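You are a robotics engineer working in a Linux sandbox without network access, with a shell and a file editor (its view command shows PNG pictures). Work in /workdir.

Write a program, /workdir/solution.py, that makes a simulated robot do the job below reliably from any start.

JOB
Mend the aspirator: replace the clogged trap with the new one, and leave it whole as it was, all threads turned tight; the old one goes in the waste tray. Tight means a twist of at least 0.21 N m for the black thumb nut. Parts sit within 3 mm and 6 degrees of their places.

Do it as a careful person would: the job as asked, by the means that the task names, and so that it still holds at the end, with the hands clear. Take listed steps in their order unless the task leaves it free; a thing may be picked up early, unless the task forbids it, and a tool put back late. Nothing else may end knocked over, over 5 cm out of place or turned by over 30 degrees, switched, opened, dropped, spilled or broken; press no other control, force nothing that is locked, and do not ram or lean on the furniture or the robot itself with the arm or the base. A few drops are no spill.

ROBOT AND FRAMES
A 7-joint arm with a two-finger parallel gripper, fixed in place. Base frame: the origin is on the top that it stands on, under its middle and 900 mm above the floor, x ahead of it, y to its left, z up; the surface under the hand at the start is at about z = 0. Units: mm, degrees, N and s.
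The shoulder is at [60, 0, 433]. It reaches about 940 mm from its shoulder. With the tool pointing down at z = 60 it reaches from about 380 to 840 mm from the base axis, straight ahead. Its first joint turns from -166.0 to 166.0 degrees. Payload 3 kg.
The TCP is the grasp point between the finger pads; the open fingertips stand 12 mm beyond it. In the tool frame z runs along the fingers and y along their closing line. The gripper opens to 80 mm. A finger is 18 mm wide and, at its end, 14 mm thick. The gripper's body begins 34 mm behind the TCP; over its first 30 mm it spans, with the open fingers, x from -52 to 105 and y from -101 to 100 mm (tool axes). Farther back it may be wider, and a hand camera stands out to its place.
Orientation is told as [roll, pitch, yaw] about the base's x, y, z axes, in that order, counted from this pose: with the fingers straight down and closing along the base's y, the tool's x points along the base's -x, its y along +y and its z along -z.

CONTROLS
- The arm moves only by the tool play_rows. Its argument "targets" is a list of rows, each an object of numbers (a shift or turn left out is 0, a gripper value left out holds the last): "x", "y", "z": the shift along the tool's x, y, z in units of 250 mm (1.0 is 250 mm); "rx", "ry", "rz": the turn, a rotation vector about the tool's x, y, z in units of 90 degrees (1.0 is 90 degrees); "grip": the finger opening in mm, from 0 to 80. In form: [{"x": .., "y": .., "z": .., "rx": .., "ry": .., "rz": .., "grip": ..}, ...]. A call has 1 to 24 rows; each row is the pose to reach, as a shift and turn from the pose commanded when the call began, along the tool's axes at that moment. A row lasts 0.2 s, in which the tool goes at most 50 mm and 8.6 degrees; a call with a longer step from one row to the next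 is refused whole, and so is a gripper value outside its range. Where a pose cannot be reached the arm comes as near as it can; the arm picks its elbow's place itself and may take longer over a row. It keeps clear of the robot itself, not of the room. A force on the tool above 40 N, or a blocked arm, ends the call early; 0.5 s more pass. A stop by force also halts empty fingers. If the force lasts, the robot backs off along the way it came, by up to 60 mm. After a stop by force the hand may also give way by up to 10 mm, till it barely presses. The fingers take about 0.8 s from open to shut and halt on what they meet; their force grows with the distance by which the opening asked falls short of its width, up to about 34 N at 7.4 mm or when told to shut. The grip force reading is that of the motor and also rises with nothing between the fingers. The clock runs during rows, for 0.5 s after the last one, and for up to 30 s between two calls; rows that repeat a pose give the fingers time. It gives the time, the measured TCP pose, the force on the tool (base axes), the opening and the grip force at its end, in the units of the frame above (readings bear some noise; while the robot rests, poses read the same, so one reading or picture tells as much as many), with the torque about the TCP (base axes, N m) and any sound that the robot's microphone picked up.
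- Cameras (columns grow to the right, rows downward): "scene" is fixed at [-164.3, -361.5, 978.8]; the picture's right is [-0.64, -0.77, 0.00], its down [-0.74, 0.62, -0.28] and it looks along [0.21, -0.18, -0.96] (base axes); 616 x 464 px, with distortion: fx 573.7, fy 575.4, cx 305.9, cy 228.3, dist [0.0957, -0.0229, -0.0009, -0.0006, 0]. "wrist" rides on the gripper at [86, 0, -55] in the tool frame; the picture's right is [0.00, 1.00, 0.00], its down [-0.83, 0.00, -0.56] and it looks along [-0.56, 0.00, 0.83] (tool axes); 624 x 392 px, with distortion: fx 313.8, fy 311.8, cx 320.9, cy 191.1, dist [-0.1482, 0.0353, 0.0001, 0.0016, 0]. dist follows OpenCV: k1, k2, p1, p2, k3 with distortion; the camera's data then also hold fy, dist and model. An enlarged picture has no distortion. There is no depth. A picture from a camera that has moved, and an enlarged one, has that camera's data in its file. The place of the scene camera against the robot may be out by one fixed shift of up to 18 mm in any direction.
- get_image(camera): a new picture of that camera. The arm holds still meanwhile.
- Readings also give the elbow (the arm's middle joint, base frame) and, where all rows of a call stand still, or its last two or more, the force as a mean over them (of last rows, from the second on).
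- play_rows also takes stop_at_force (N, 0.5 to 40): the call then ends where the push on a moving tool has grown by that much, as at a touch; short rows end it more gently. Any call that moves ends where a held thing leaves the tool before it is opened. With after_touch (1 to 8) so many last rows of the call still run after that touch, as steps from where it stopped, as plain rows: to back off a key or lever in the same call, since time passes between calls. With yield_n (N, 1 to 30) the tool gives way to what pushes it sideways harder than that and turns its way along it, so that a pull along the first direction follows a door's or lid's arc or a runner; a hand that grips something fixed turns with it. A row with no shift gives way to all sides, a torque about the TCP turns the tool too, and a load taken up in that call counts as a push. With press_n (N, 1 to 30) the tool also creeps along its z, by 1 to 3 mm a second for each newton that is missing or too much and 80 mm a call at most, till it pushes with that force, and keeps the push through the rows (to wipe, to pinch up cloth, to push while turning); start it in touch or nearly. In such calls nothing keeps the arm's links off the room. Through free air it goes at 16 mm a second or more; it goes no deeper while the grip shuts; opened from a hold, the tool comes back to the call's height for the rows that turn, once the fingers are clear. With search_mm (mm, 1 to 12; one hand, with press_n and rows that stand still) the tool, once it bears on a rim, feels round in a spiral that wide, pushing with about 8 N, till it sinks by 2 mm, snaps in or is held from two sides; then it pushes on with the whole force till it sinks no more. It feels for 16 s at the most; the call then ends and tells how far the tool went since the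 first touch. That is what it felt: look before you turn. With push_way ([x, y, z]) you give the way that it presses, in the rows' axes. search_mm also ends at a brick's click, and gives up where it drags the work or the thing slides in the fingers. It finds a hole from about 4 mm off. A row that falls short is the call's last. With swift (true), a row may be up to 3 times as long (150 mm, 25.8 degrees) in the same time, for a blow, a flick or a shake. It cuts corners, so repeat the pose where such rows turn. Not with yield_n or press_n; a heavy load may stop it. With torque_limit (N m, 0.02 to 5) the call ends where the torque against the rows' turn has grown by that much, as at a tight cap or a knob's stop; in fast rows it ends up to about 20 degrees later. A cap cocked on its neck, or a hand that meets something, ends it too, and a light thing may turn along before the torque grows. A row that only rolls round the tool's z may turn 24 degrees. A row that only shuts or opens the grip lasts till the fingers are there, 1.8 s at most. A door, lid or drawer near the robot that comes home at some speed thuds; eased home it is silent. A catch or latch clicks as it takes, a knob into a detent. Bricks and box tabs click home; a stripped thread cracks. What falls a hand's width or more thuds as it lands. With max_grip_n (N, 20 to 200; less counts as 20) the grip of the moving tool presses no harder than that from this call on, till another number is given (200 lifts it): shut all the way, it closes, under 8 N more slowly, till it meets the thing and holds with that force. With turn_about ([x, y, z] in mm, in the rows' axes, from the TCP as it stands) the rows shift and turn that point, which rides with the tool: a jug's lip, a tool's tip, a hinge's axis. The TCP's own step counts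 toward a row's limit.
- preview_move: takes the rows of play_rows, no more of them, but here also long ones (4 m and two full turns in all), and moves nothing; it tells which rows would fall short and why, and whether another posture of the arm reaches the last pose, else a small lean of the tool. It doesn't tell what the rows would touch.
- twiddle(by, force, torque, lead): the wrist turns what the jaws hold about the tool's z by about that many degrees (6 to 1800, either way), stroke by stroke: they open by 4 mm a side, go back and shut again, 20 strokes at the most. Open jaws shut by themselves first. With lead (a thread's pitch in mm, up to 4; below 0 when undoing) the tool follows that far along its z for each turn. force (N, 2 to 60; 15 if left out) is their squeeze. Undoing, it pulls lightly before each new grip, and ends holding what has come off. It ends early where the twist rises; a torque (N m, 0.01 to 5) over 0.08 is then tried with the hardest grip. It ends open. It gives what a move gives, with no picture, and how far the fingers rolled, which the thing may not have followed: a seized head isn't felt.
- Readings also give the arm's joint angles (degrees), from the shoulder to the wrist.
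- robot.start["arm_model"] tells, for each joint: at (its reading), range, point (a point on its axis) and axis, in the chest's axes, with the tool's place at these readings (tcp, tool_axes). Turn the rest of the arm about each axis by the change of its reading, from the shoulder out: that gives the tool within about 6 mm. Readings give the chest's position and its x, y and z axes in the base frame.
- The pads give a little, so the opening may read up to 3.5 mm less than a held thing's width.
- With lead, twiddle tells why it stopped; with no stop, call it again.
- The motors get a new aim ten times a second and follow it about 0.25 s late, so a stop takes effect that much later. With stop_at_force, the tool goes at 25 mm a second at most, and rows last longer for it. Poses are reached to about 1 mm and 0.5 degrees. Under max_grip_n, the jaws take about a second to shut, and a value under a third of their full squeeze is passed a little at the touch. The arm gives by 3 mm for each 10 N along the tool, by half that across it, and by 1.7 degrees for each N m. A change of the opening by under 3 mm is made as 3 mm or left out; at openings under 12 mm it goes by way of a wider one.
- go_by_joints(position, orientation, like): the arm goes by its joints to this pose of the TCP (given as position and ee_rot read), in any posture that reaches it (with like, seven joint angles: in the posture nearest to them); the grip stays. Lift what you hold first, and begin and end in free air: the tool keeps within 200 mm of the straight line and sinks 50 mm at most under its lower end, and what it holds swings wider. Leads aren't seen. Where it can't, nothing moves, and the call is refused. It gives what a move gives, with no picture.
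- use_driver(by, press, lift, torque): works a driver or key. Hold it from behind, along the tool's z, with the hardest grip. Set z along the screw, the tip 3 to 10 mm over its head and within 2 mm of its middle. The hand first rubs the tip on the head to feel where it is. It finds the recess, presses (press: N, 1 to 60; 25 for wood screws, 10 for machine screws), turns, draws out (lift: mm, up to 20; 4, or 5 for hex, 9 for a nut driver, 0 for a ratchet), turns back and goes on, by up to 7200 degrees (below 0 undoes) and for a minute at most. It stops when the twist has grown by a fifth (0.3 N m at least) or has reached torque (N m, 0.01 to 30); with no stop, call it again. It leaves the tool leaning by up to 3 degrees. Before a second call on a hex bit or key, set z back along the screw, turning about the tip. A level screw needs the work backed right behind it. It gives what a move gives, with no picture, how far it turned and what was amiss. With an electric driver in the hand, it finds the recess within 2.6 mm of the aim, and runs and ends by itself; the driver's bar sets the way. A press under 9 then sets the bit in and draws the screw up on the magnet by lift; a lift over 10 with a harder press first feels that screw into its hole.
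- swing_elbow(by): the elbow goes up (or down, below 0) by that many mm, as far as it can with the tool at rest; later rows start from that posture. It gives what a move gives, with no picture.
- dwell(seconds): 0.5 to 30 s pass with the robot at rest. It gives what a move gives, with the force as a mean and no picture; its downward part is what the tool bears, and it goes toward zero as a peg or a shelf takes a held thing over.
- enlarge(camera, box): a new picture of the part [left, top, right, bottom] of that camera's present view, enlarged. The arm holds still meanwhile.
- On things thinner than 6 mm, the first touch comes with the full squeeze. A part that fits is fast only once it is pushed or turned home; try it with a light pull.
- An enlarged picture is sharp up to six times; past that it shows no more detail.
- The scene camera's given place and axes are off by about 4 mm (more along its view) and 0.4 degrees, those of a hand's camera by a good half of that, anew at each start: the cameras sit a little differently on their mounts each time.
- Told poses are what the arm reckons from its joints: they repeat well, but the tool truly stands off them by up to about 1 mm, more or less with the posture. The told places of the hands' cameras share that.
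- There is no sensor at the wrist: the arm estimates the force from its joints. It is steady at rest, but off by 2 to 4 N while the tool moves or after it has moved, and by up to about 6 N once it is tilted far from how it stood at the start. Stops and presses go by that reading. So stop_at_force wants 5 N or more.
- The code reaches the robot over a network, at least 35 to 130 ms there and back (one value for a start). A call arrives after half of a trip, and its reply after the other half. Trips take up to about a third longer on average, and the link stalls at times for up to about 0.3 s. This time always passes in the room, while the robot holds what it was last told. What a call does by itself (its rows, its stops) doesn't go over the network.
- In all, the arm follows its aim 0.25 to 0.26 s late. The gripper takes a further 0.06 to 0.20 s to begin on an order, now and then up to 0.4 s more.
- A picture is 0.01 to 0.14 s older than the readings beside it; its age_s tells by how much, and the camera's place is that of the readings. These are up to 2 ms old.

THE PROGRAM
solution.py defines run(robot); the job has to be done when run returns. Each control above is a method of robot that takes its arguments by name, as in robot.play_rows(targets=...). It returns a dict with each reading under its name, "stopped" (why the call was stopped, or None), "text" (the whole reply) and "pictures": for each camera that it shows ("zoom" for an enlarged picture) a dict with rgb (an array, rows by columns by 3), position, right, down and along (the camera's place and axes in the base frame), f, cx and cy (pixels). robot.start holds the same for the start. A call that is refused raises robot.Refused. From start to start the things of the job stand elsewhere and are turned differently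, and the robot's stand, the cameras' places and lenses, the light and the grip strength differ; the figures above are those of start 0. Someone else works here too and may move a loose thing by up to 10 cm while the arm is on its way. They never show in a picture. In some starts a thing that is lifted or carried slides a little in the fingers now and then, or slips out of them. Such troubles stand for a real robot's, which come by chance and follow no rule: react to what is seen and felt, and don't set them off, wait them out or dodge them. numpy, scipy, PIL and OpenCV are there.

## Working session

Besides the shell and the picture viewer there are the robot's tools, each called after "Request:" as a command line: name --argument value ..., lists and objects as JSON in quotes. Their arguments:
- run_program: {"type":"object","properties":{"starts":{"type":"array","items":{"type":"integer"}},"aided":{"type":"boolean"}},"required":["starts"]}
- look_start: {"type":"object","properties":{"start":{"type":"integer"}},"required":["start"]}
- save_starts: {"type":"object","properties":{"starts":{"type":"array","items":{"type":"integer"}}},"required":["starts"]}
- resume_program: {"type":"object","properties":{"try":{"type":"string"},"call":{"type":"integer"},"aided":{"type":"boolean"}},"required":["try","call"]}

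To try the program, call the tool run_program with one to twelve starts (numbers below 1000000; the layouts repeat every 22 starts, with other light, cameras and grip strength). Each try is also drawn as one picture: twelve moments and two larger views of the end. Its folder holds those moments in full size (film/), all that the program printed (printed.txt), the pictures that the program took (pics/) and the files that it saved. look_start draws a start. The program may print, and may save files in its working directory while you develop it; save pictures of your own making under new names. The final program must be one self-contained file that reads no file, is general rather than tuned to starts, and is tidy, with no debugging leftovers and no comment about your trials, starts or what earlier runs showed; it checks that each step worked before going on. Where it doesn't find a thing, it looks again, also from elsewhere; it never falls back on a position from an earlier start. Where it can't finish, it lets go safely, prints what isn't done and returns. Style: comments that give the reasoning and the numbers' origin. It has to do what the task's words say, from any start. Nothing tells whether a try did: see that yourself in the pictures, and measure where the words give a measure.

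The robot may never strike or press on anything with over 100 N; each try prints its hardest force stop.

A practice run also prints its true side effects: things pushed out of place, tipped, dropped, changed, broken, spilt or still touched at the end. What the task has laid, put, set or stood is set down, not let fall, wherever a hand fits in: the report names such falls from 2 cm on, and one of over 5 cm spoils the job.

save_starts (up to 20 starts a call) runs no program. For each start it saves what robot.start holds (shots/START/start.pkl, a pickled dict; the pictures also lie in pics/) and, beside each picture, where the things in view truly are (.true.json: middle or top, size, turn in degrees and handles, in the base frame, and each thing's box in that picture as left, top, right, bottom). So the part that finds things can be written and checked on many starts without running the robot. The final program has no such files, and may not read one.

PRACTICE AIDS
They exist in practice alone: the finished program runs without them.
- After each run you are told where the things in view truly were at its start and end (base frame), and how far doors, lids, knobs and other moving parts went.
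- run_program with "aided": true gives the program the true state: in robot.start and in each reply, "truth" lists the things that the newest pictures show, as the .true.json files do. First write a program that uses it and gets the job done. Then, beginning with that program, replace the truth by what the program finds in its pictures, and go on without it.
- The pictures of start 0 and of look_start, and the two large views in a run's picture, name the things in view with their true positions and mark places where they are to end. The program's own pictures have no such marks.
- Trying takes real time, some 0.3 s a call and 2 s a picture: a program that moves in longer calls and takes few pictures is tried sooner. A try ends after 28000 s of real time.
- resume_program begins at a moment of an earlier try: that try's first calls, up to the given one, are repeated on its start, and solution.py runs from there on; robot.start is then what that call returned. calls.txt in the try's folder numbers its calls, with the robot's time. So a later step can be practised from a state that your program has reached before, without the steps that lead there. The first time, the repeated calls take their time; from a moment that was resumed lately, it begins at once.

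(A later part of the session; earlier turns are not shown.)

Request:
run_program --starts '[2,5,7,8,14,15,17,18,19,20,33,38]' --aided true

```text
start 2: the program ran to its end; ended at 379 s after 225 calls; force stops 0; side effects: none; picture: runs/024_start2/film.png
truly, at the start (base frame, mm): new trap middle [668.0, 316.0, 40.0], turned 45.0 degrees; blue baffle middle [464.0, 278.0, 107.0], turned -140.0 degrees; clear dome middle [464.0, 278.0, 117.0], turned -140.0 degrees; clamp bar middle [465.0, 278.0, 136.0], turned -140.0 degrees; black thumb nut middle [506.0, 313.0, 149.0], turned -140.0 degrees; black thumb nut middle [423.0, 243.0, 149.0], turned -140.0 degrees; suction waste top [325.0, 95.0, 12.0], turned -140.0 degrees; aspirator middle [469.0, 273.0, 81.0], turned -140.0 degrees; waste tray middle [325.0, 95.0, 22.0], turned -140.0 degrees; aspirator board middle [464.0, 278.0, 4.0], turned -140.0 degrees; leaflet middle [629.0, -13.0, 133.0], turned -139.0 degrees
truly, at the end (base frame, mm): new trap middle [668.0, 316.0, 40.0], turned 45.0 degrees; blue baffle middle [465.0, 279.0, 107.0], turned -140.0 degrees; clear dome middle [465.0, 279.0, 117.0], turned -140.0 degrees; clamp bar middle [465.0, 279.0, 138.0], turned -140.0 degrees; black thumb nut middle [299.0, 242.0, 16.0], turned 53.0 degrees; black thumb nut middle [476.0, 329.0, 62.0], turned -55.0 degrees; aspirator middle [469.0, 273.0, 81.0], turned -140.0 degrees; aspirator board middle [465.0, 279.0, 4.0], turned -140.0 degrees; waste tray middle [325.0, 95.0, 22.0], turned -140.0 degrees; leaflet middle [629.0, -13.0, 133.0], turned -139.0 degrees
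DROP thumb nut [-129.0, -31.0, 140.0] -> ([54.0, -1.0, 149.0], 0) ([-129.0, -30.0, 16.0], 0)
Trying again to take off the thumb nut: it slipped out of the fingers
DROP thumb nut [-93.0, -24.0, 194.0] -> ([-41.0, -31.0, 62.0], 180) ([150.0, -80.0, 16.0], 0)
Trying again to take off the thumb nut: it slipped out of the fingers
Trying again to take off the thumb nut: something is in the way
Trying again to take off the thumb nut: something is in the way
Trying again to take off the thumb nut: something is in the way
Trying again to take off the thumb nut: something is in the way
Trying again to take off the thumb nut: something is in the way
Trying again to take off the thumb nut: something is in the way
Trying again to take off the thumb nut: something is in the way
Stopped: it went wrong eight times. Not done: take off the thumb nut; take off the clamp bar; take off the dome; take off the baffle; put the clogged trap in the tray; fit the new trap; fit the baffle; fit the dome; fit the clamp bar; screw on the thumb nut; screw on the thumb nut; tighten the thumb nuts; see that the clogged trap is still in the tray.
sim 378.5 real 863 cpu 36

start 5: the program ran to its end; ended at 1067 s after 712 calls; force stops 0; side effects: none; picture: runs/024_start5/film.png
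truly, at the start (base frame, mm): new trap middle [276.0, 714.0, 40.0], turned -54.0 degrees; blue baffle middle [157.0, 507.0, 107.0], turned -98.0 degrees; clear dome middle [157.0, 507.0, 117.0], turned -98.0 degrees; clamp bar middle [157.0, 507.0, 136.0], turned -98.0 degrees; black thumb nut middle [165.0, 560.0, 149.0], turned -98.0 degrees; black thumb nut middle [150.0, 453.0, 149.0], turned -98.0 degrees; suction waste top [176.0, 277.0, 12.0], turned -98.0 degrees; aspirator middle [165.0, 506.0, 81.0], turned -98.0 degrees; aspirator board middle [157.0, 507.0, 4.0], turned -98.0 degrees; waste tray middle [176.0, 277.0, 22.0], turned -98.0 degrees
truly, at the end (base frame, mm): blue baffle middle [158.0, 507.0, 107.0], turned -98.0 degrees; clear dome middle [158.0, 508.0, 117.0], turned -98.0 degrees; clamp bar middle [158.0, 507.0, 136.0], turned -98.0 degrees; black thumb nut middle [164.0, 560.0, 149.0], turned 93.0 degrees; black thumb nut middle [150.0, 453.0, 149.0], turned -147.0 degrees; clogged trap middle [211.0, 289.0, 44.0], turned -117.0 degrees; suction waste top [176.0, 277.0, 12.0], turned -98.0 degrees; waste tray middle [176.0, 277.0, 22.0], turned -98.0 degrees; aspirator middle [165.0, 506.0, 81.0], turned -98.0 degrees; leaflet middle [468.0, 404.0, 133.0], turned -91.0 degrees; aspirator board middle [157.0, 507.0, 4.0], turned -98.0 degrees; folded scrub top middle [341.0, -1.0, 29.0], turned -97.0 degrees; folded scrub top middle [348.0, 2.0, 9.0], turned -99.0 degrees
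Trying again to take off the thumb nut: it slipped out of the fingers
DROP thumb nut [130.0, -80.0, 51.0] -> ([-129.0, 1.0, 16.0], 0) ([131.0, -80.0, 16.0], 0)
Trying again to take off the thumb nut: it slipped out of the fingers
DROP dome [141.0, -80.0, 200.0] -> ([133.0, -80.0, 22.0], 0)
Trying again to fit the dome: it slipped out of the fingers
sim 1067.0 real 2035 cpu 47

start 7: the program ran to its end; ended at 523 s after 342 calls; force stops 0; side effects: none; picture: runs/024_start7/film.png
truly, at the start (base frame, mm): new trap middle [592.0, 440.0, 40.0], turned 174.0 degrees; blue baffle middle [390.0, 386.0, 107.0], turned -127.0 degrees; clear dome middle [390.0, 386.0, 117.0], turned -127.0 degrees; clamp bar middle [390.0, 386.0, 136.0], turned -127.0 degrees; black thumb nut middle [422.0, 429.0, 149.0], turned -127.0 degrees; black thumb nut middle [357.0, 343.0, 149.0], turned -127.0 degrees; suction waste top [294.0, 177.0, 12.0], turned -127.0 degrees; aspirator middle [396.0, 382.0, 81.0], turned -127.0 degrees
truly, at the end (base frame, mm): new trap middle [592.0, 440.0, 40.0], turned 174.0 degrees; blue baffle middle [445.0, 520.0, 32.0], turned -174.0 degrees; clear dome middle [518.0, 504.0, 22.0], turned 173.0 degrees; clamp bar middle [434.0, 579.0, 13.0], turned -127.0 degrees; black thumb nut middle [279.0, 307.0, 16.0], turned 62.0 degrees; clogged trap middle [390.0, 386.0, 86.0], turned -127.0 degrees; suction waste top [294.0, 177.0, 12.0], turned -127.0 degrees; waste tray middle [294.0, 177.0, 22.0], turned -127.0 degrees; aspirator middle [396.0, 382.0, 81.0], turned -127.0 degrees; aspirator board middle [390.0, 386.0, 4.0], turned -127.0 degrees; leaflet middle [643.0, 206.0, 133.0], turned -122.0 degrees
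DROP thumb nut [-130.0, -20.0, 140.0] -> ([-131.0, -20.0, 16.0], 0) ([54.0, 0.0, 149.0], 0)
Trying again to take off the thumb nut: it slipped out of the fingers
DROP thumb nut [-129.0, -20.0, 194.0] -> ([-127.0, -22.0, 16.0], 0) ([130.0, -40.0, 16.0], 0)
Trying again to take off the thumb nut: it slipped out of the fingers
DROP baffle [-77.0, -6.0, 206.0] -> ([-140.0, -36.0, 32.0], 31)
Trying again to take off the baffle: it slipped out of the fingers
Stopped: the baffle is not to be seen. Not done: take off the baffle; put the clogged trap in the tray; fit the new trap; fit the baffle; fit the dome; fit the clamp bar; screw on the thumb nut; screw on the thumb nut; tighten the thumb nuts; see that the clogged trap is still in the tray.
sim 522.6 real 1007 cpu 46

start 8: the program ran to its end; ended at 841 s after 557 calls; force stops 0; side effects: none; picture: runs/024_start8/film.png
truly, at the start (base frame, mm): new trap middle [682.0, 388.0, 40.0], turned -96.0 degrees; blue baffle middle [455.0, 300.0, 107.0], turned -137.0 degrees; clear dome middle [455.0, 300.0, 117.0], turned -137.0 degrees; clamp bar middle [455.0, 300.0, 136.0], turned -137.0 degrees; black thumb nut middle [495.0, 336.0, 149.0], turned -137.0 degrees; black thumb nut middle [415.0, 263.0, 149.0], turned -137.0 degrees; suction waste top [324.0, 110.0, 12.0], turned -137.0 degrees
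truly, at the end (base frame, mm): blue baffle middle [456.0, 300.0, 107.0], turned -145.0 degrees; clear dome middle [456.0, 300.0, 117.0], turned -137.0 degrees; clamp bar middle [455.0, 300.0, 136.0], turned -137.0 degrees; black thumb nut middle [550.0, 413.0, 16.0], turned -31.0 degrees; black thumb nut middle [361.0, 212.0, 16.0], turned 65.0 degrees; clogged trap middle [357.0, 97.0, 44.0], turned -162.0 degrees; suction waste top [324.0, 110.0, 12.0], turned -137.0 degrees; waste tray middle [324.0, 110.0, 22.0], turned -137.0 degrees; aspirator middle [460.0, 294.0, 81.0], turned -137.0 degrees; aspirator board middle [455.0, 300.0, 4.0], turned -137.0 degrees; leaflet middle [648.0, 30.0, 133.0], turned -118.0 degrees
DROP thumb nut [130.0, -80.0, 86.0] -> ([129.0, -81.0, 16.0], 0) ([-131.0, -1.0, 16.0], 0)
Trying again to take off the thumb nut: it slipped out of the fingers
DROP new trap [-227.0, 89.0, 241.0] -> ([-229.0, 88.0, 40.0], 0)
Trying again to fit the new trap: it slipped out of the fingers
DROP dome [139.0, -80.0, 162.0] -> ([133.0, -85.0, 22.0], 0)
Trying again to fit the dome: it slipped out of the fingers
DROP thumb nut [-54.0, -0.0, 194.0] -> ([128.0, 0.0, 16.0], 0) ([-147.0, -19.0, 16.0], 180)
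Trying again to screw on the thumb nut: it slipped out of the fingers
Stopped: the thumb nut is not to be seen. Not done: screw on the thumb nut; screw on the thumb nut; tighten the thumb nuts; see that the clogged trap is still in the tray.
sim 841.1 real 1472 cpu 50

start 14: the program ran to its end; ended at 681 s after 429 calls; force stops 0; side effects: none; picture: runs/024_start14/film.png
truly, at the start (base frame, mm): new trap middle [340.0, -179.0, 40.0], turned -117.0 degrees; blue baffle middle [358.0, -410.0, 107.0], turned -58.0 degrees; clear dome middle [358.0, -410.0, 117.0], turned -58.0 degrees; clamp bar middle [359.0, -409.0, 136.0], turned -58.0 degrees; black thumb nut middle [330.0, -364.0, 149.0], turned -58.0 degrees; black thumb nut middle [387.0, -456.0, 149.0], turned -58.0 degrees; suction waste top [519.0, -575.0, 12.0], turned -58.0 degrees; aspirator middle [365.0, -406.0, 81.0], turned -58.0 degrees; aspirator board middle [358.0, -410.0, 4.0], turned -58.0 degrees
truly, at the end (base frame, mm): new trap middle [359.0, -410.0, 86.0], turned 173.0 degrees; blue baffle middle [461.0, -527.0, 35.0], turned 34.0 degrees; clear dome middle [369.0, -579.0, 22.0], turned -116.0 degrees; clamp bar middle [265.0, -278.0, 13.0], turned 2.0 degrees; black thumb nut middle [409.0, -532.0, 16.0], turned 131.0 degrees; black thumb nut middle [231.0, -336.0, 16.0], turned 130.0 degrees; clogged trap middle [520.0, -576.0, 44.0], turned -32.0 degrees; suction waste top [520.0, -575.0, 12.0], turned -58.0 degrees; aspirator middle [365.0, -406.0, 81.0], turned -58.0 degrees; aspirator board middle [359.0, -410.0, 4.0], turned -58.0 degrees; leaflet middle [615.0, -233.0, 133.0], turned -62.0 degrees; rumpled scrub top middle [291.0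, 115.0, 44.0], its own corners (two of the hem, then the upper outer ends) [[347.0, 39.0, 3.0], [269.0, 114.0, 2.0], [443.0, 114.0, 12.0], [276.0, 25.0, 1.0]], the middle of its top edge [260.0, 226.0, 5.0], 12% lying open
DROP dome [-1.0, 0.0, 200.0] -> ([-2.0, 1.0, 117.0], 0)
Trying again to take off the dome: it slipped out of the fingers
DROP clogged trap [188.0, 43.0, 241.0] -> ([139.0, 35.0, 40.0], 0)
Trying again to put the clogged trap in the tray: it slipped out of the fingers
Trying again to fit the baffle: the baffle has moved
DROP baffle [114.0, -28.0, 208.0] -> ([154.0, 27.0, 35.0], 49)
Trying again to fit the baffle: it slipped out of the fingers
Stopped: the baffle is not to be seen. Not done: fit the baffle; fit the dome; fit the clamp bar; screw on the thumb nut; screw on the thumb nut; tighten the thumb nuts; see that the clogged trap is still in the tray.
sim 680.8 real 1257 cpu 50

start 15: the program ran to its end; ended at 315 s after 186 calls; force stops 0; side effects: none; picture: runs/024_start15/film.png
truly, at the start (base frame, mm): new trap middle [241.0, -233.0, 40.0], turned -59.0 degrees; blue baffle middle [187.0, -486.0, 107.0], turned -77.0 degrees; clear dome middle [187.0, -486.0, 117.0], turned -77.0 degrees; clamp bar middle [187.0, -486.0, 136.0], turned -77.0 degrees; black thumb nut middle [174.0, -434.0, 149.0], turned -77.0 degrees; black thumb nut middle [199.0, -539.0, 149.0], turned -77.0 degrees; suction waste top [287.0, -694.0, 12.0], turned -77.0 degrees; aspirator middle [194.0, -485.0, 81.0], turned -77.0 degrees; aspirator board middle [187.0, -486.0, 4.0], turned -77.0 degrees; waste tray middle [287.0, -694.0, 22.0], turned -77.0 degrees; leaflet middle [471.0, -481.0, 133.0], turned -77.0 degrees
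truly, at the end (base frame, mm): new trap middle [241.0, -233.0, 40.0], turned -59.0 degrees; blue baffle middle [187.0, -485.0, 107.0], turned -77.0 degrees; clear dome middle [187.0, -485.0, 117.0], turned -77.0 degrees; clamp bar middle [187.0, -485.0, 136.0], turned -77.0 degrees; black thumb nut middle [206.0, -616.0, 16.0], turned 125.0 degrees; black thumb nut middle [193.0, -516.0, 149.0], turned 143.0 degrees; suction waste top [287.0, -694.0, 12.0], turned -77.0 degrees; aspirator middle [194.0, -484.0, 81.0], turned -77.0 degrees; aspirator board middle [187.0, -486.0, 4.0], turned -77.0 degrees; leaflet middle [471.0, -481.0, 133.0], turned -77.0 degrees; waste tray middle [287.0, -694.0, 22.0], turned -77.0 degrees
DROP thumb nut [-20.0, -24.0, 194.0] -> ([37.0, -5.0, 149.0], 0) ([131.0, -11.0, 16.0], 0)
Trying again to take off the thumb nut: it slipped out of the fingers
Trying again to take off the thumb nut: something is in the way
Trying again to take off the thumb nut: something is in the way
Trying again to take off the thumb nut: something is in the way
Trying again to take off the thumb nut: something is in the way
Trying again to take off the thumb nut: something is in the way
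Trying again to take off the thumb nut: something is in the way
Trying again to take off the thumb nut: something is in the way
Stopped: it went wrong eight times. Not done: take off the thumb nut; take off the clamp bar; take off the dome; take off the baffle; put the clogged trap in the tray; fit the new trap; fit the baffle; fit the dome; fit the clamp bar; screw on the thumb nut; screw on the thumb nut; tighten the thumb nuts; see that the clogged trap is still in the tray.
sim 315.4 real 800 cpu 33

start 17: the program ran to its end; ended at 1212 s after 825 calls; force stops 0; side effects: none; picture: runs/024_start17/film.png
truly, at the start (base frame, mm): new trap middle [286.0, -353.0, 40.0], turned 93.0 degrees; blue baffle middle [211.0, -511.0, 107.0], turned -76.0 degrees; clear dome middle [211.0, -511.0, 117.0], turned -76.0 degrees; clamp bar middle [211.0, -511.0, 136.0], turned -76.0 degrees; black thumb nut middle [199.0, -458.0, 149.0], turned -76.0 degrees; black thumb nut middle [224.0, -563.0, 149.0], turned -76.0 degrees; suction waste top [313.0, -718.0, 12.0], turned -76.0 degrees; aspirator middle [219.0, -509.0, 81.0], turned -76.0 degrees; aspirator board middle [211.0, -511.0, 4.0], turned -76.0 degrees; leaflet middle [488.0, -440.0, 133.0], turned -70.0 degrees
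truly, at the end (base frame, mm): blue baffle middle [211.0, -511.0, 107.0], turned -73.0 degrees; clear dome middle [212.0, -511.0, 117.0], turned -77.0 degrees; clamp bar middle [212.0, -511.0, 136.0], turned -77.0 degrees; black thumb nut middle [199.0, -458.0, 149.0], turned -175.0 degrees; black thumb nut middle [224.0, -564.0, 149.0], turned 2.0 degrees; clogged trap middle [301.0, -704.0, 44.0], turned -71.0 degrees; suction waste top [313.0, -718.0, 12.0], turned -76.0 degrees; waste tray middle [313.0, -718.0, 22.0], turned -76.0 degrees; aspirator middle [219.0, -509.0, 81.0], turned -77.0 degrees; aspirator board middle [211.0, -511.0, 4.0], turned -76.0 degrees; leaflet middle [488.0, -440.0, 133.0], turned -70.0 degrees; folded scrub top middle [568.0, -917.0, 29.0], turned -75.0 degrees; folded scrub top middle [572.0, -911.0, 9.0], turned -78.0 degrees
DROP clamp bar [119.0, -110.0, 193.0] -> ([121.0, -109.0, 13.0], 0)
Trying again to fit the clamp bar: it slipped out of the fingers
DROP thumb nut [-130.0, -69.0, 119.0] -> ([-132.0, -67.0, 16.0], 0) ([-54.0, 1.0, 150.0], 0)
Trying again to screw on the thumb nut: it slipped out of the fingers
sim 1212.0 real 2429 cpu 47

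start 18: the program ran to its end; ended at 202 s after 125 calls; force stops 0; side effects: none; picture: runs/024_start18/film.png
truly, at the start (base frame, mm): new trap middle [172.0, -334.0, 40.0], turned -10.0 degrees; blue baffle middle [78.0, -521.0, 107.0], turned -90.0 degrees; clear dome middle [78.0, -521.0, 117.0], turned -90.0 degrees; clamp bar middle [78.0, -521.0, 136.0], turned -90.0 degrees; black thumb nut middle [77.0, -467.0, 149.0], turned -90.0 degrees; black thumb nut middle [78.0, -575.0, 149.0], turned -90.0 degrees; suction waste top [129.0, -746.0, 12.0], turned -90.0 degrees; aspirator middle [85.0, -521.0, 81.0], turned -90.0 degrees; aspirator board middle [78.0, -521.0, 4.0], turned -90.0 degrees
truly, at the end (base frame, mm): new trap middle [172.0, -334.0, 40.0], turned -10.0 degrees; blue baffle middle [78.0, -521.0, 107.0], turned -90.0 degrees; clear dome middle [78.0, -521.0, 117.0], turned -90.0 degrees; clamp bar middle [78.0, -521.0, 136.0], turned -90.0 degrees; black thumb nut middle [75.0, -506.0, 149.0], turned 110.0 degrees; black thumb nut middle [78.0, -575.0, 149.0], turned -90.0 degrees; suction waste top [129.0, -746.0, 12.0], turned -90.0 degrees; aspirator middle [85.0, -521.0, 81.0], turned -90.0 degrees; aspirator board middle [78.0, -521.0, 4.0], turned -90.0 degrees; leaflet middle [379.0, -521.0, 133.0], turned -81.0 degrees; rumpled scrub top middle [293.0, -38.0, 44.0], its own corners (two of the hem, then the upper outer ends) [[301.0, -132.0, 3.0], [273.0, -28.0, 2.0], [422.0, -118.0, 12.0], [233.0, -107.0, 1.0]], the middle of its top edge [324.0, 73.0, 5.0], 12% lying open
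DROP thumb nut [57.0, -6.0, 193.0] -> ([54.0, 0.0, 149.0], 0) ([-15.0, -3.0, 149.0], 0)
Trying again to take off the thumb nut: it slipped out of the fingers
Stopped: the thumb nut is not to be seen. Not done: take off the thumb nut; take off the thumb nut; take off the clamp bar; take off the dome; take off the baffle; put the clogged trap in the tray; fit the new trap; fit the baffle; fit the dome; fit the clamp bar; screw on the thumb nut; screw on the thumb nut; tighten the thumb nuts; see that the clogged trap is still in the tray.
sim 202.4 real 477 cpu 34

start 19: the program ran to its end; ended at 481 s after 320 calls; force stops 0; side effects: suction baffle on the floor; picture: runs/024_start19/film.png
truly, at the start (base frame, mm): new trap middle [614.0, 193.0, 40.0], turned 163.0 degrees; blue baffle middle [489.0, 261.0, 107.0], turned -144.0 degrees; clear dome middle [489.0, 261.0, 117.0], turned -144.0 degrees; clamp bar middle [489.0, 261.0, 136.0], turned -144.0 degrees; black thumb nut middle [533.0, 293.0, 149.0], turned -144.0 degrees; black thumb nut middle [445.0, 229.0, 149.0], turned -144.0 degrees; suction waste top [337.0, 88.0, 12.0], turned -144.0 degrees; waste tray middle [337.0, 88.0, 22.0], turned -144.0 degrees; aspirator middle [494.0, 255.0, 81.0], turned -144.0 degrees; leaflet middle [674.0, 23.0, 133.0], turned -144.0 degrees
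truly, at the end (base frame, mm): new trap middle [614.0, 193.0, 40.0], turned 163.0 degrees; clear dome middle [657.0, 320.0, 22.0], turned -144.0 degrees; clamp bar middle [606.0, 407.0, 13.0], turned -144.0 degrees; black thumb nut middle [593.0, 337.0, 16.0], turned 44.0 degrees; black thumb nut middle [383.0, 184.0, 16.0], turned 42.0 degrees; clogged trap middle [489.0, 261.0, 86.0], turned -144.0 degrees; suction waste top [337.0, 88.0, 12.0], turned -144.0 degrees; aspirator middle [493.0, 255.0, 81.0], turned -144.0 degrees; aspirator board middle [489.0, 261.0, 4.0], turned -144.0 degrees; leaflet middle [674.0, 23.0, 133.0], turned -144.0 degrees; rumpled scrub top middle [1007.0, 369.0, 44.0], its own corners (two of the hem, then the upper outer ends) [[936.0, 307.0, 3.0], [1004.0, 390.0, 2.0], [1017.0, 217.0, 12.0], [916.0, 376.0, 1.0]], the middle of its top edge [1115.0, 408.0, 5.0], 12% lying open
DROP thumb nut [130.0, -79.0, 51.0] -> ([-129.0, 0.0, 16.0], 0) ([131.0, -77.0, 16.0], 0)
Trying again to take off the thumb nut: it slipped out of the fingers
DROP baffle [105.0, -52.0, 206.0] -> ([266.0, -1382.0, -853.0], 62) ([275.0, -1374.0, -861.0], 56)
Trying again to take off the baffle: it slipped out of the fingers
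Stopped: the baffle is not to be seen. Not done: take off the baffle; put the clogged trap in the tray; fit the new trap; fit the baffle; fit the dome; fit the clamp bar; screw on the thumb nut; screw on the thumb nut; tighten the thumb nuts; see that the clogged trap is still in the tray.
sim 480.7 real 963 cpu 44

start 20: the program ran to its end; ended at 768 s after 474 calls; force stops 0; side effects: none; picture: runs/024_start20/film.png
truly, at the start (base frame, mm): new trap middle [534.0, 491.0, 40.0], turned -135.0 degrees; blue baffle middle [364.0, 407.0, 107.0], turned -124.0 degrees; clear dome middle [364.0, 407.0, 117.0], turned -124.0 degrees; clamp bar middle [364.0, 407.0, 136.0], turned -124.0 degrees; black thumb nut middle [394.0, 452.0, 149.0], turned -124.0 degrees; black thumb nut middle [334.0, 362.0, 149.0], turned -124.0 degrees; suction waste top [281.0, 192.0, 12.0], turned -124.0 degrees; waste tray middle [281.0, 192.0, 22.0], turned -124.0 degrees; aspirator middle [370.0, 403.0, 81.0], turned -124.0 degrees; aspirator board middle [364.0, 407.0, 4.0], turned -124.0 degrees
truly, at the end (base frame, mm): blue baffle middle [365.0, 408.0, 107.0], turned -124.0 degrees; clear dome middle [365.0, 408.0, 117.0], turned -124.0 degrees; clamp bar middle [364.0, 407.0, 136.0], turned -124.0 degrees; black thumb nut middle [435.0, 513.0, 16.0], turned -66.0 degrees; black thumb nut middle [226.0, 344.0, 16.0], turned 71.0 degrees; clogged trap middle [317.0, 188.0, 44.0], turned -144.0 degrees; suction waste top [281.0, 192.0, 12.0], turned -124.0 degrees; aspirator middle [370.0, 403.0, 81.0], turned -124.0 degrees; aspirator board middle [364.0, 407.0, 4.0], turned -124.0 degrees; leaflet middle [627.0, 259.0, 133.0], turned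 -125.0 degrees; waste tray middle [281.0, 192.0, 22.0], turned -124.0 degrees
DROP thumb nut [-130.0, -50.0, 156.0] -> ([128.0, -80.0, 16.0], 0) ([-164.0, -70.0, 16.0], 180)
Trying again to screw on the thumb nut: it slipped out of the fingers
Trying again to screw on the thumb nut: the thumb nut has moved
Trying again to screw on the thumb nut: the thumb nut is not seen in the fingers
Trying again to screw on the thumb nut: the thumb nut is not seen in the fingers
Trying again to screw on the thumb nut: the thumb nut is not seen in the fingers
Trying again to screw on the thumb nut: the thumb nut is not seen in the fingers
Trying again to screw on the thumb nut: the thumb nut is not seen in the fingers
Trying again to screw on the thumb nut: the thumb nut is not seen in the fingers
Stopped: it went wrong eight times. Not done: screw on the thumb nut; screw on the thumb nut; tighten the thumb nuts; see that the clogged trap is still in the tray.
sim 767.6 real 1430 cpu 49

start 33: the program ran to its end; ended at 1083 s after 700 calls; force stops 0; side effects: none; picture: runs/024_start33/film.png
truly, at the start (base frame, mm): new trap middle [259.0, -719.0, 40.0], turned -85.0 degrees; blue baffle middle [197.0, -470.0, 107.0], turned 122.0 degrees; clear dome middle [197.0, -470.0, 117.0], turned 122.0 degrees; clamp bar middle [197.0, -471.0, 136.0], turned 122.0 degrees; black thumb nut middle [226.0, -516.0, 149.0], turned 122.0 degrees; black thumb nut middle [168.0, -425.0, 149.0], turned 122.0 degrees; aspirator middle [191.0, -474.0, 81.0], turned 122.0 degrees; aspirator board middle [197.0, -470.0, 4.0], turned 122.0 degrees
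truly, at the end (base frame, mm): blue baffle middle [197.0, -471.0, 107.0], turned 123.0 degrees; clear dome middle [197.0, -471.0, 117.0], turned 122.0 degrees; clamp bar middle [197.0, -471.0, 136.0], turned 122.0 degrees; black thumb nut middle [226.0, -516.0, 149.0], turned -37.0 degrees; black thumb nut middle [168.0, -425.0, 149.0], turned 13.0 degrees; clogged trap middle [36.0, -324.0, 44.0], turned 86.0 degrees; suction waste top [35.0, -307.0, 12.0], turned 122.0 degrees; waste tray middle [35.0, -307.0, 22.0], turned 122.0 degrees; aspirator middle [191.0, -474.0, 81.0], turned 122.0 degrees; aspirator board middle [197.0, -470.0, 4.0], turned 122.0 degrees; leaflet middle [-28.0, -671.0, 133.0], turned 114.0 degrees; folded scrub top middle [-271.0, -200.0, 29.0], turned 123.0 degrees; folded scrub top middle [-273.0, -206.0, 9.0], turned 121.0 degrees
DROP thumb nut [129.0, -90.0, 122.0] -> ([127.0, -92.0, 16.0], 0) ([-140.0, -20.0, 16.0], 0)
Trying again to take off the thumb nut: it slipped out of the fingers
sim 1083.3 real 2028 cpu 47

start 38: the program ran to its end; ended at 213 s after 131 calls; force stops 0; side effects: none; picture: runs/024_start38/film.png
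truly, at the start (base frame, mm): new trap middle [182.0, -270.0, 40.0], turned -36.0 degrees; blue baffle middle [59.0, -453.0, 107.0], turned -94.0 degrees; clear dome middle [59.0, -453.0, 117.0], turned -94.0 degrees; clamp bar middle [59.0, -453.0, 136.0], turned -94.0 degrees; black thumb nut middle [63.0, -399.0, 149.0], turned -94.0 degrees; black thumb nut middle [55.0, -507.0, 149.0], turned -94.0 degrees; suction waste top [93.0, -681.0, 12.0], turned -94.0 degrees; leaflet middle [374.0, -461.0, 133.0], turned -95.0 degrees; aspirator middle [66.0, -453.0, 81.0], turned -94.0 degrees; aspirator board middle [59.0, -453.0, 4.0], turned -94.0 degrees
truly, at the end (base frame, mm): new trap middle [182.0, -270.0, 40.0], turned -36.0 degrees; blue baffle middle [59.0, -453.0, 107.0], turned -94.0 degrees; clear dome middle [59.0, -453.0, 117.0], turned -94.0 degrees; clamp bar middle [59.0, -453.0, 136.0], turned -94.0 degrees; black thumb nut middle [21.0, -520.0, 62.0], turned -158.0 degrees; black thumb nut middle [55.0, -507.0, 149.0], turned -80.0 degrees; suction waste top [93.0, -681.0, 12.0], turned -94.0 degrees; aspirator middle [66.0, -453.0, 81.0], turned -94.0 degrees; aspirator board middle [59.0, -453.0, 4.0], turned -94.0 degrees; waste tray middle [93.0, -681.0, 22.0], turned -94.0 degrees; leaflet middle [374.0, -461.0, 133.0], turned -95.0 degrees
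DROP thumb nut [130.0, -20.0, 193.0] -> ([54.0, 0.0, 149.0], 0) ([70.0, -33.0, 62.0], 180)
Trying again to take off the thumb nut: it slipped out of the fingers
Trying again to take off the thumb nut: something is in the way
Trying again to take off the thumb nut: something is in the way
Trying again to take off the thumb nut: something is in the way
Trying again to take off the thumb nut: something is in the way
Trying again to take off the thumb nut: something is in the way
Trying again to take off the thumb nut: something is in the way
Trying again to take off the thumb nut: something is in the way
Stopped: it went wrong eight times. Not done: take off the thumb nut; take off the thumb nut; take off the clamp bar; take off the dome; take off the baffle; put the clogged trap in the tray; fit the new trap; fit the baffle; fit the dome; fit the clamp bar; screw on the thumb nut; screw on the thumb nut; tighten the thumb nuts; see that the clogged trap is still in the tray.
sim 212.6 real 506 cpu 31
```

```bash
cd /workdir && ls && ls dev && wc -l src/*.py && cat dev/build.sh && ls runs 2>/dev/null | tail -5
```

```text
__pycache__
dev
pics
runs
shots
solution.py
src
start0
build.sh
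cal4.pkl
col.pkl
col.py
col2.py
dims.py
e1.py
e2.py
e3.py
e4.py
e5.py
e6.py
ed.py
g1.py
g2.py
g3.py
gap.py
geo.py
h1.py
h2.py
h3.py
h4.py
h5.py
h6.py
hook.py
lay.py
lay2.py
lib0.py
lib1.py
logtile.py
m0.png
m1.png
m2.png
m3.png
mont.py
nutstat.py
p1.py
p2.py
p3.py
p4.py
qs.py
raw.py
show.py
src_014
src_015
src_016
src_017
sumup.py
t.png
t1.png
tile.py
tr.py
tw.py
vis.py
x1.py
x2.py
x3.py
x4.py
  116 src/a_head.py
  122 src/b_shapes.py
  238 src/c_vision.py
  237 src/d_arm.py
   62 src/e_space.py
  665 src/f_job.py
 1440 total
#!/bin/bash
# build.sh [hook files...]
cd /workdir; cat src/[a-z]_*.py "$@" > solution.py; python3 -m py_compile solution.py && wc -l solution.py
024_start33
024_start38
024_start5
024_start7
024_start8
```

```bash
cd /workdir && cat src/a_head.py src/b_shapes.py
```

```text
"""Change the aspirator's trap.

The stack is taken apart (two thumb nuts, clamp bar, dome, baffle) and laid on the board, the
clogged trap is set in the waste tray, and the stack is rebuilt round the new trap in the order
of the leaflet. Every part is found by fitting its outline to pictures of the hand camera: where
it lies, how it sits in the fingers, and whether it is home. Units: mm, degrees, N.
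"""
import cv2
import numpy as np
from scipy.optimize import least_squares
from scipy.spatial.transform import Rotation

UP = np.array([0.0, 0.0, 1.0])


class Mishap(Exception):
    """Something went wrong that another attempt may put right."""


class Trouble(Exception):
    """The job cannot go on."""


# ---------------------------------------------------------------------------------- geometry

def turn(vector):
    """The matrix of a rotation vector."""
    return Rotation.from_rotvec(vector, degrees=True).as_matrix()


def turn_vector(R):
    return Rotation.from_matrix(R).as_rotvec(degrees=True)


def rot_y(angle):
    return turn([0.0, angle, 0.0])


def rot_z(angle):
    return turn(angle * UP)


def wrap(angle):
    return (angle + 180.0) % 360.0 - 180.0


def turn_onto(a, b):
    """The rotation vector that takes direction a to direction b the shortest way."""
    return unit(np.cross(a, b) + 1e-12) * angle_between(a, b)


def heading(v):
    return float(np.degrees(np.arctan2(v[1], v[0])))


def unit(v):
    return v / np.linalg.norm(v, axis=-1, keepdims=True)


def angle_between(a, b):
    return float(np.degrees(np.arccos(np.clip(unit(a) @ unit(b), -1, 1))))


def apart(a, b):
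    """Distance seen from above."""
    return float(np.hypot(a[0] - b[0], a[1] - b[1]))


def at_height(p, z):
    return np.array([p[0], p[1], z], float)


def lattice(spans, step):
    """All combinations of whole steps within plus and minus each span."""
    axes = [np.arange(-int(s / step), int(s / step) + 1) * step for s in spans]
    return np.stack(np.meshgrid(*axes, indexing="ij"), axis=-1).reshape(-1, len(spans))


def outside_box(points, half):
    """Distance, seen from above, from a rectangle round the origin; below zero inside."""
    q = np.abs(points[..., :2]) - half
    return np.linalg.norm(np.maximum(q, 0), axis=-1) + np.minimum(q.max(axis=-1), 0)


class Pose:
    """A frame: origin p, axes in the columns of R."""

    def __init__(self, p, R=np.eye(3)):
        self.p, self.R = np.array(p, float), np.array(R, float)

    def __matmul__(self, other):
        return Pose(self.to_world(other.p), self.R @ other.R)

    def inverse(self):
        return Pose(-self.R.T @ self.p, self.R.T)

    def to_world(self, points):
        return np.asarray(points, float) @ self.R.T + self.p

    def to_local(self, points):
        return (np.asarray(points, float) - self.p) @ self.R

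    def shifted(self, by):
        return Pose(self.p + by, self.R)

    def raised(self, by):
        return self.shifted(by * UP)

    @property
    def yaw(self):
        return heading(self.R[:, 0])

    @property
    def tilt(self):
        return angle_between(self.R[:, 2], UP)


# ------------------------------------------------------------------------------------ shapes
# A shape has its origin in the middle of its foot. It gives its edges (outline), what it hides
# (contains), points inside it (body) and its plan as a rounded rectangle (half, corner).

def circle(radius, z, count, centre=(0.0, 0.0), start=0.0, sweep=360.0):
    """Points and tangents of a level circle or arc."""
    a = np.radians(start + (np.arange(count) + 0.5) * sweep / count)
    cos, sin, zero = np.cos(a), np.sin(a), np.zeros(count)
    return (np.stack([centre[0] + radius * cos, centre[1] + radius * sin, zero + z], axis=1),
            np.stack([-sin, cos, zero], axis=1))


def line(a, b, count):
    a, b = np.array(a, float), np.array(b, float)
    return a + ((np.arange(count) + 0.5) / count)[:, None] * (b - a), np.tile(unit(b - a), (count, 1))


def joined(curves):
    return np.vstack([c[0] for c in curves]), np.vstack([c[1] for c in curves])


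def rounded_box(half, corner, z):
    """Points and tangents, some 4 mm apart, of a level rectangle with round corners."""
    x, y = np.array(half) - corner
    centres = np.array([[x, y, z], [-x, y, z], [-x, -y, z], [x, -y, z]])
    curves = []
    for k in range(4):
        a, b = centres[[k - 1, k]] + corner * rot_z(90 * k)[:, 0]
        curves.append(circle(corner, z, 5, centres[k], 90 * k, 90))
        if apart(a, b) > 4:
            curves.append(line(a, b, int(apart(a, b) / 4)))
    return joined(curves)


class Round:
    """A turned part: solid drums (radius, from z, to z) and the circles (radius, z) that show."""

    def __init__(self, drums, circles, bore=0.0):
        self.drums, self.circles, self.bore = drums, circles, bore
        self.radius = self.corner = max(d[0] for d in drums)
        self.half = np.array([self.radius, self.radius])
        self.height = max(d[2] for d in drums)
        self.body = np.vstack([circle(0.6 * r, (low + 3 * high) / 4, 8)[0] for r, low, high in drums])

    def outline(self, eye):
        curves = [circle(r, z, int(24 + 1.2 * r)) for r, z in self.circles]
        for r, low, high in self.drums:
            distance = np.hypot(eye[0], eye[1])
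            if high - low > 9 and distance > 1.5 * r:
                for side in (-1, 1):
                    a = np.arctan2(eye[1], eye[0]) + side * np.arccos(r / distance)
                    x, y = r * np.cos(a), r * np.sin(a)
                    curves.append(line((x, y, low + 1), (x, y, high - 2), int((high - low) / 3)))
        return joined(curves)

    def contains(self, points):
        r, z = np.hypot(points[..., 0], points[..., 1]), points[..., 2]
        return np.any([(r < radius - 0.4) & (z > low + 0.3) & (z < high - 0.3)
                       for radius, low, high in self.drums], axis=0) & (r >= self.bore)


class Bar:
    """The clamp bar, with round ends and a hole for each stud."""
    half, corner, radius, height = np.array([68.0, 12.0]), 12.0, 68.0, 10.0
    body = lattice([40, 0, 0], 10) + 5 * UP

    def outline(self, eye):
        face = self.height if eye[2] > 0 else 0.0
        return joined([rounded_box(self.half, self.corner, z) for z in (0.0, self.height)]
                      + [circle(4.8, face, 24, (side * STUD_X, 0)) for side in (-1, 1)])

    def contains(self, points):
        return ((outside_box(points, self.half - self.corner) < self.corner - 0.4)
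                & (np.abs(points[..., 2] - 5) < 4.7))


class Tray:
    """The waste tray; only its rim is looked for."""
    half, corner, radius, height = np.array([50.0, 65.0]), 14.0, 80.0, 28.0
    body = lattice([30, 45, 0], 15) + 15 * UP

    def outline(self, eye):
        return joined([rounded_box(self.half - wall, self.corner - wall, self.height) for wall in (0, 3)])

    def contains(self, points):
        return np.zeros(points.shape[:-1], bool)


class Group:
    """Shapes, each with its offset, that are looked for as one."""

    def __init__(self, members):
        self.members = [(shape, np.array(offset, float)) for shape, offset in members]
        self.radius = max(shape.radius for shape, _ in members)
        self.height = 0.0

    def outline(self, eye):
        curves = [(shape.outline(eye - offset), offset) for shape, offset in self.members]
        return joined([(points + offset, tangents) for (points, tangents), offset in curves])

    def contains(self, points):
        return np.any([shape.contains(points - offset) for shape, offset in self.members], axis=0)


# The kit's measures. The board's frame has its origin at z = 0 under the housing's axis, x along
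# the studs toward the tray and y toward the leaflet.
BOARD_TOP, BOARD_HALF = 8.0, np.array([310.0, 135.0])
BASE_TOP, BASE_MIDDLE, BASE_HALF = 50.0, np.array([0.0, 7.5, 0.0]), np.array([92.0, 70.5])
TRAY_PLACE, TRAY_FLOOR = np.array([225.0, 50.0, BOARD_TOP]), 4.0
STUD_X, STUD_TIP, HOUSING_RIM = 54.0, 153.3, 99.5
BAR_SEAT, NUT_SEAT = 131.0, 141.0
PITCH, THREAD_START = 1.25, 148.7  # a nut whose foot is at this height just meets the thread

NUT = Round([(14.8, 5.2, 16), (11.1, 0, 5.2)], [(14.53, 16), (4.31, 16), (14.8, 5.2), (11.1, 0)])
DOME = Round([(29, 0, 28)], [(28.9, 27.1), (29, 0.7)])
BAFFLE = Round([(23, 0, 8.6), (29, 8.6, 11.5), (13, 11.5, 31)],
               [(28.95, 11.5), (28.95, 8.6), (13, 30.1), (13, 12.7)])
TRAP = Round([(22, 4, 30), (6.5, 0, 63)], [(21.7, 30.2), (17.9, 30), (22.1, 4.3), (5.5, 63)])
HOUSING = Round([(28.5, BASE_TOP, HOUSING_RIM)], [], bore=23.9)
BAR, TRAY = Bar(), Tray()
CLAMP = Group([(BAR, (0, 0, BAR_SEAT)), (NUT, (-STUD_X, 0, NUT_SEAT)), (NUT, (STUD_X, 0, NUT_SEAT))])
```

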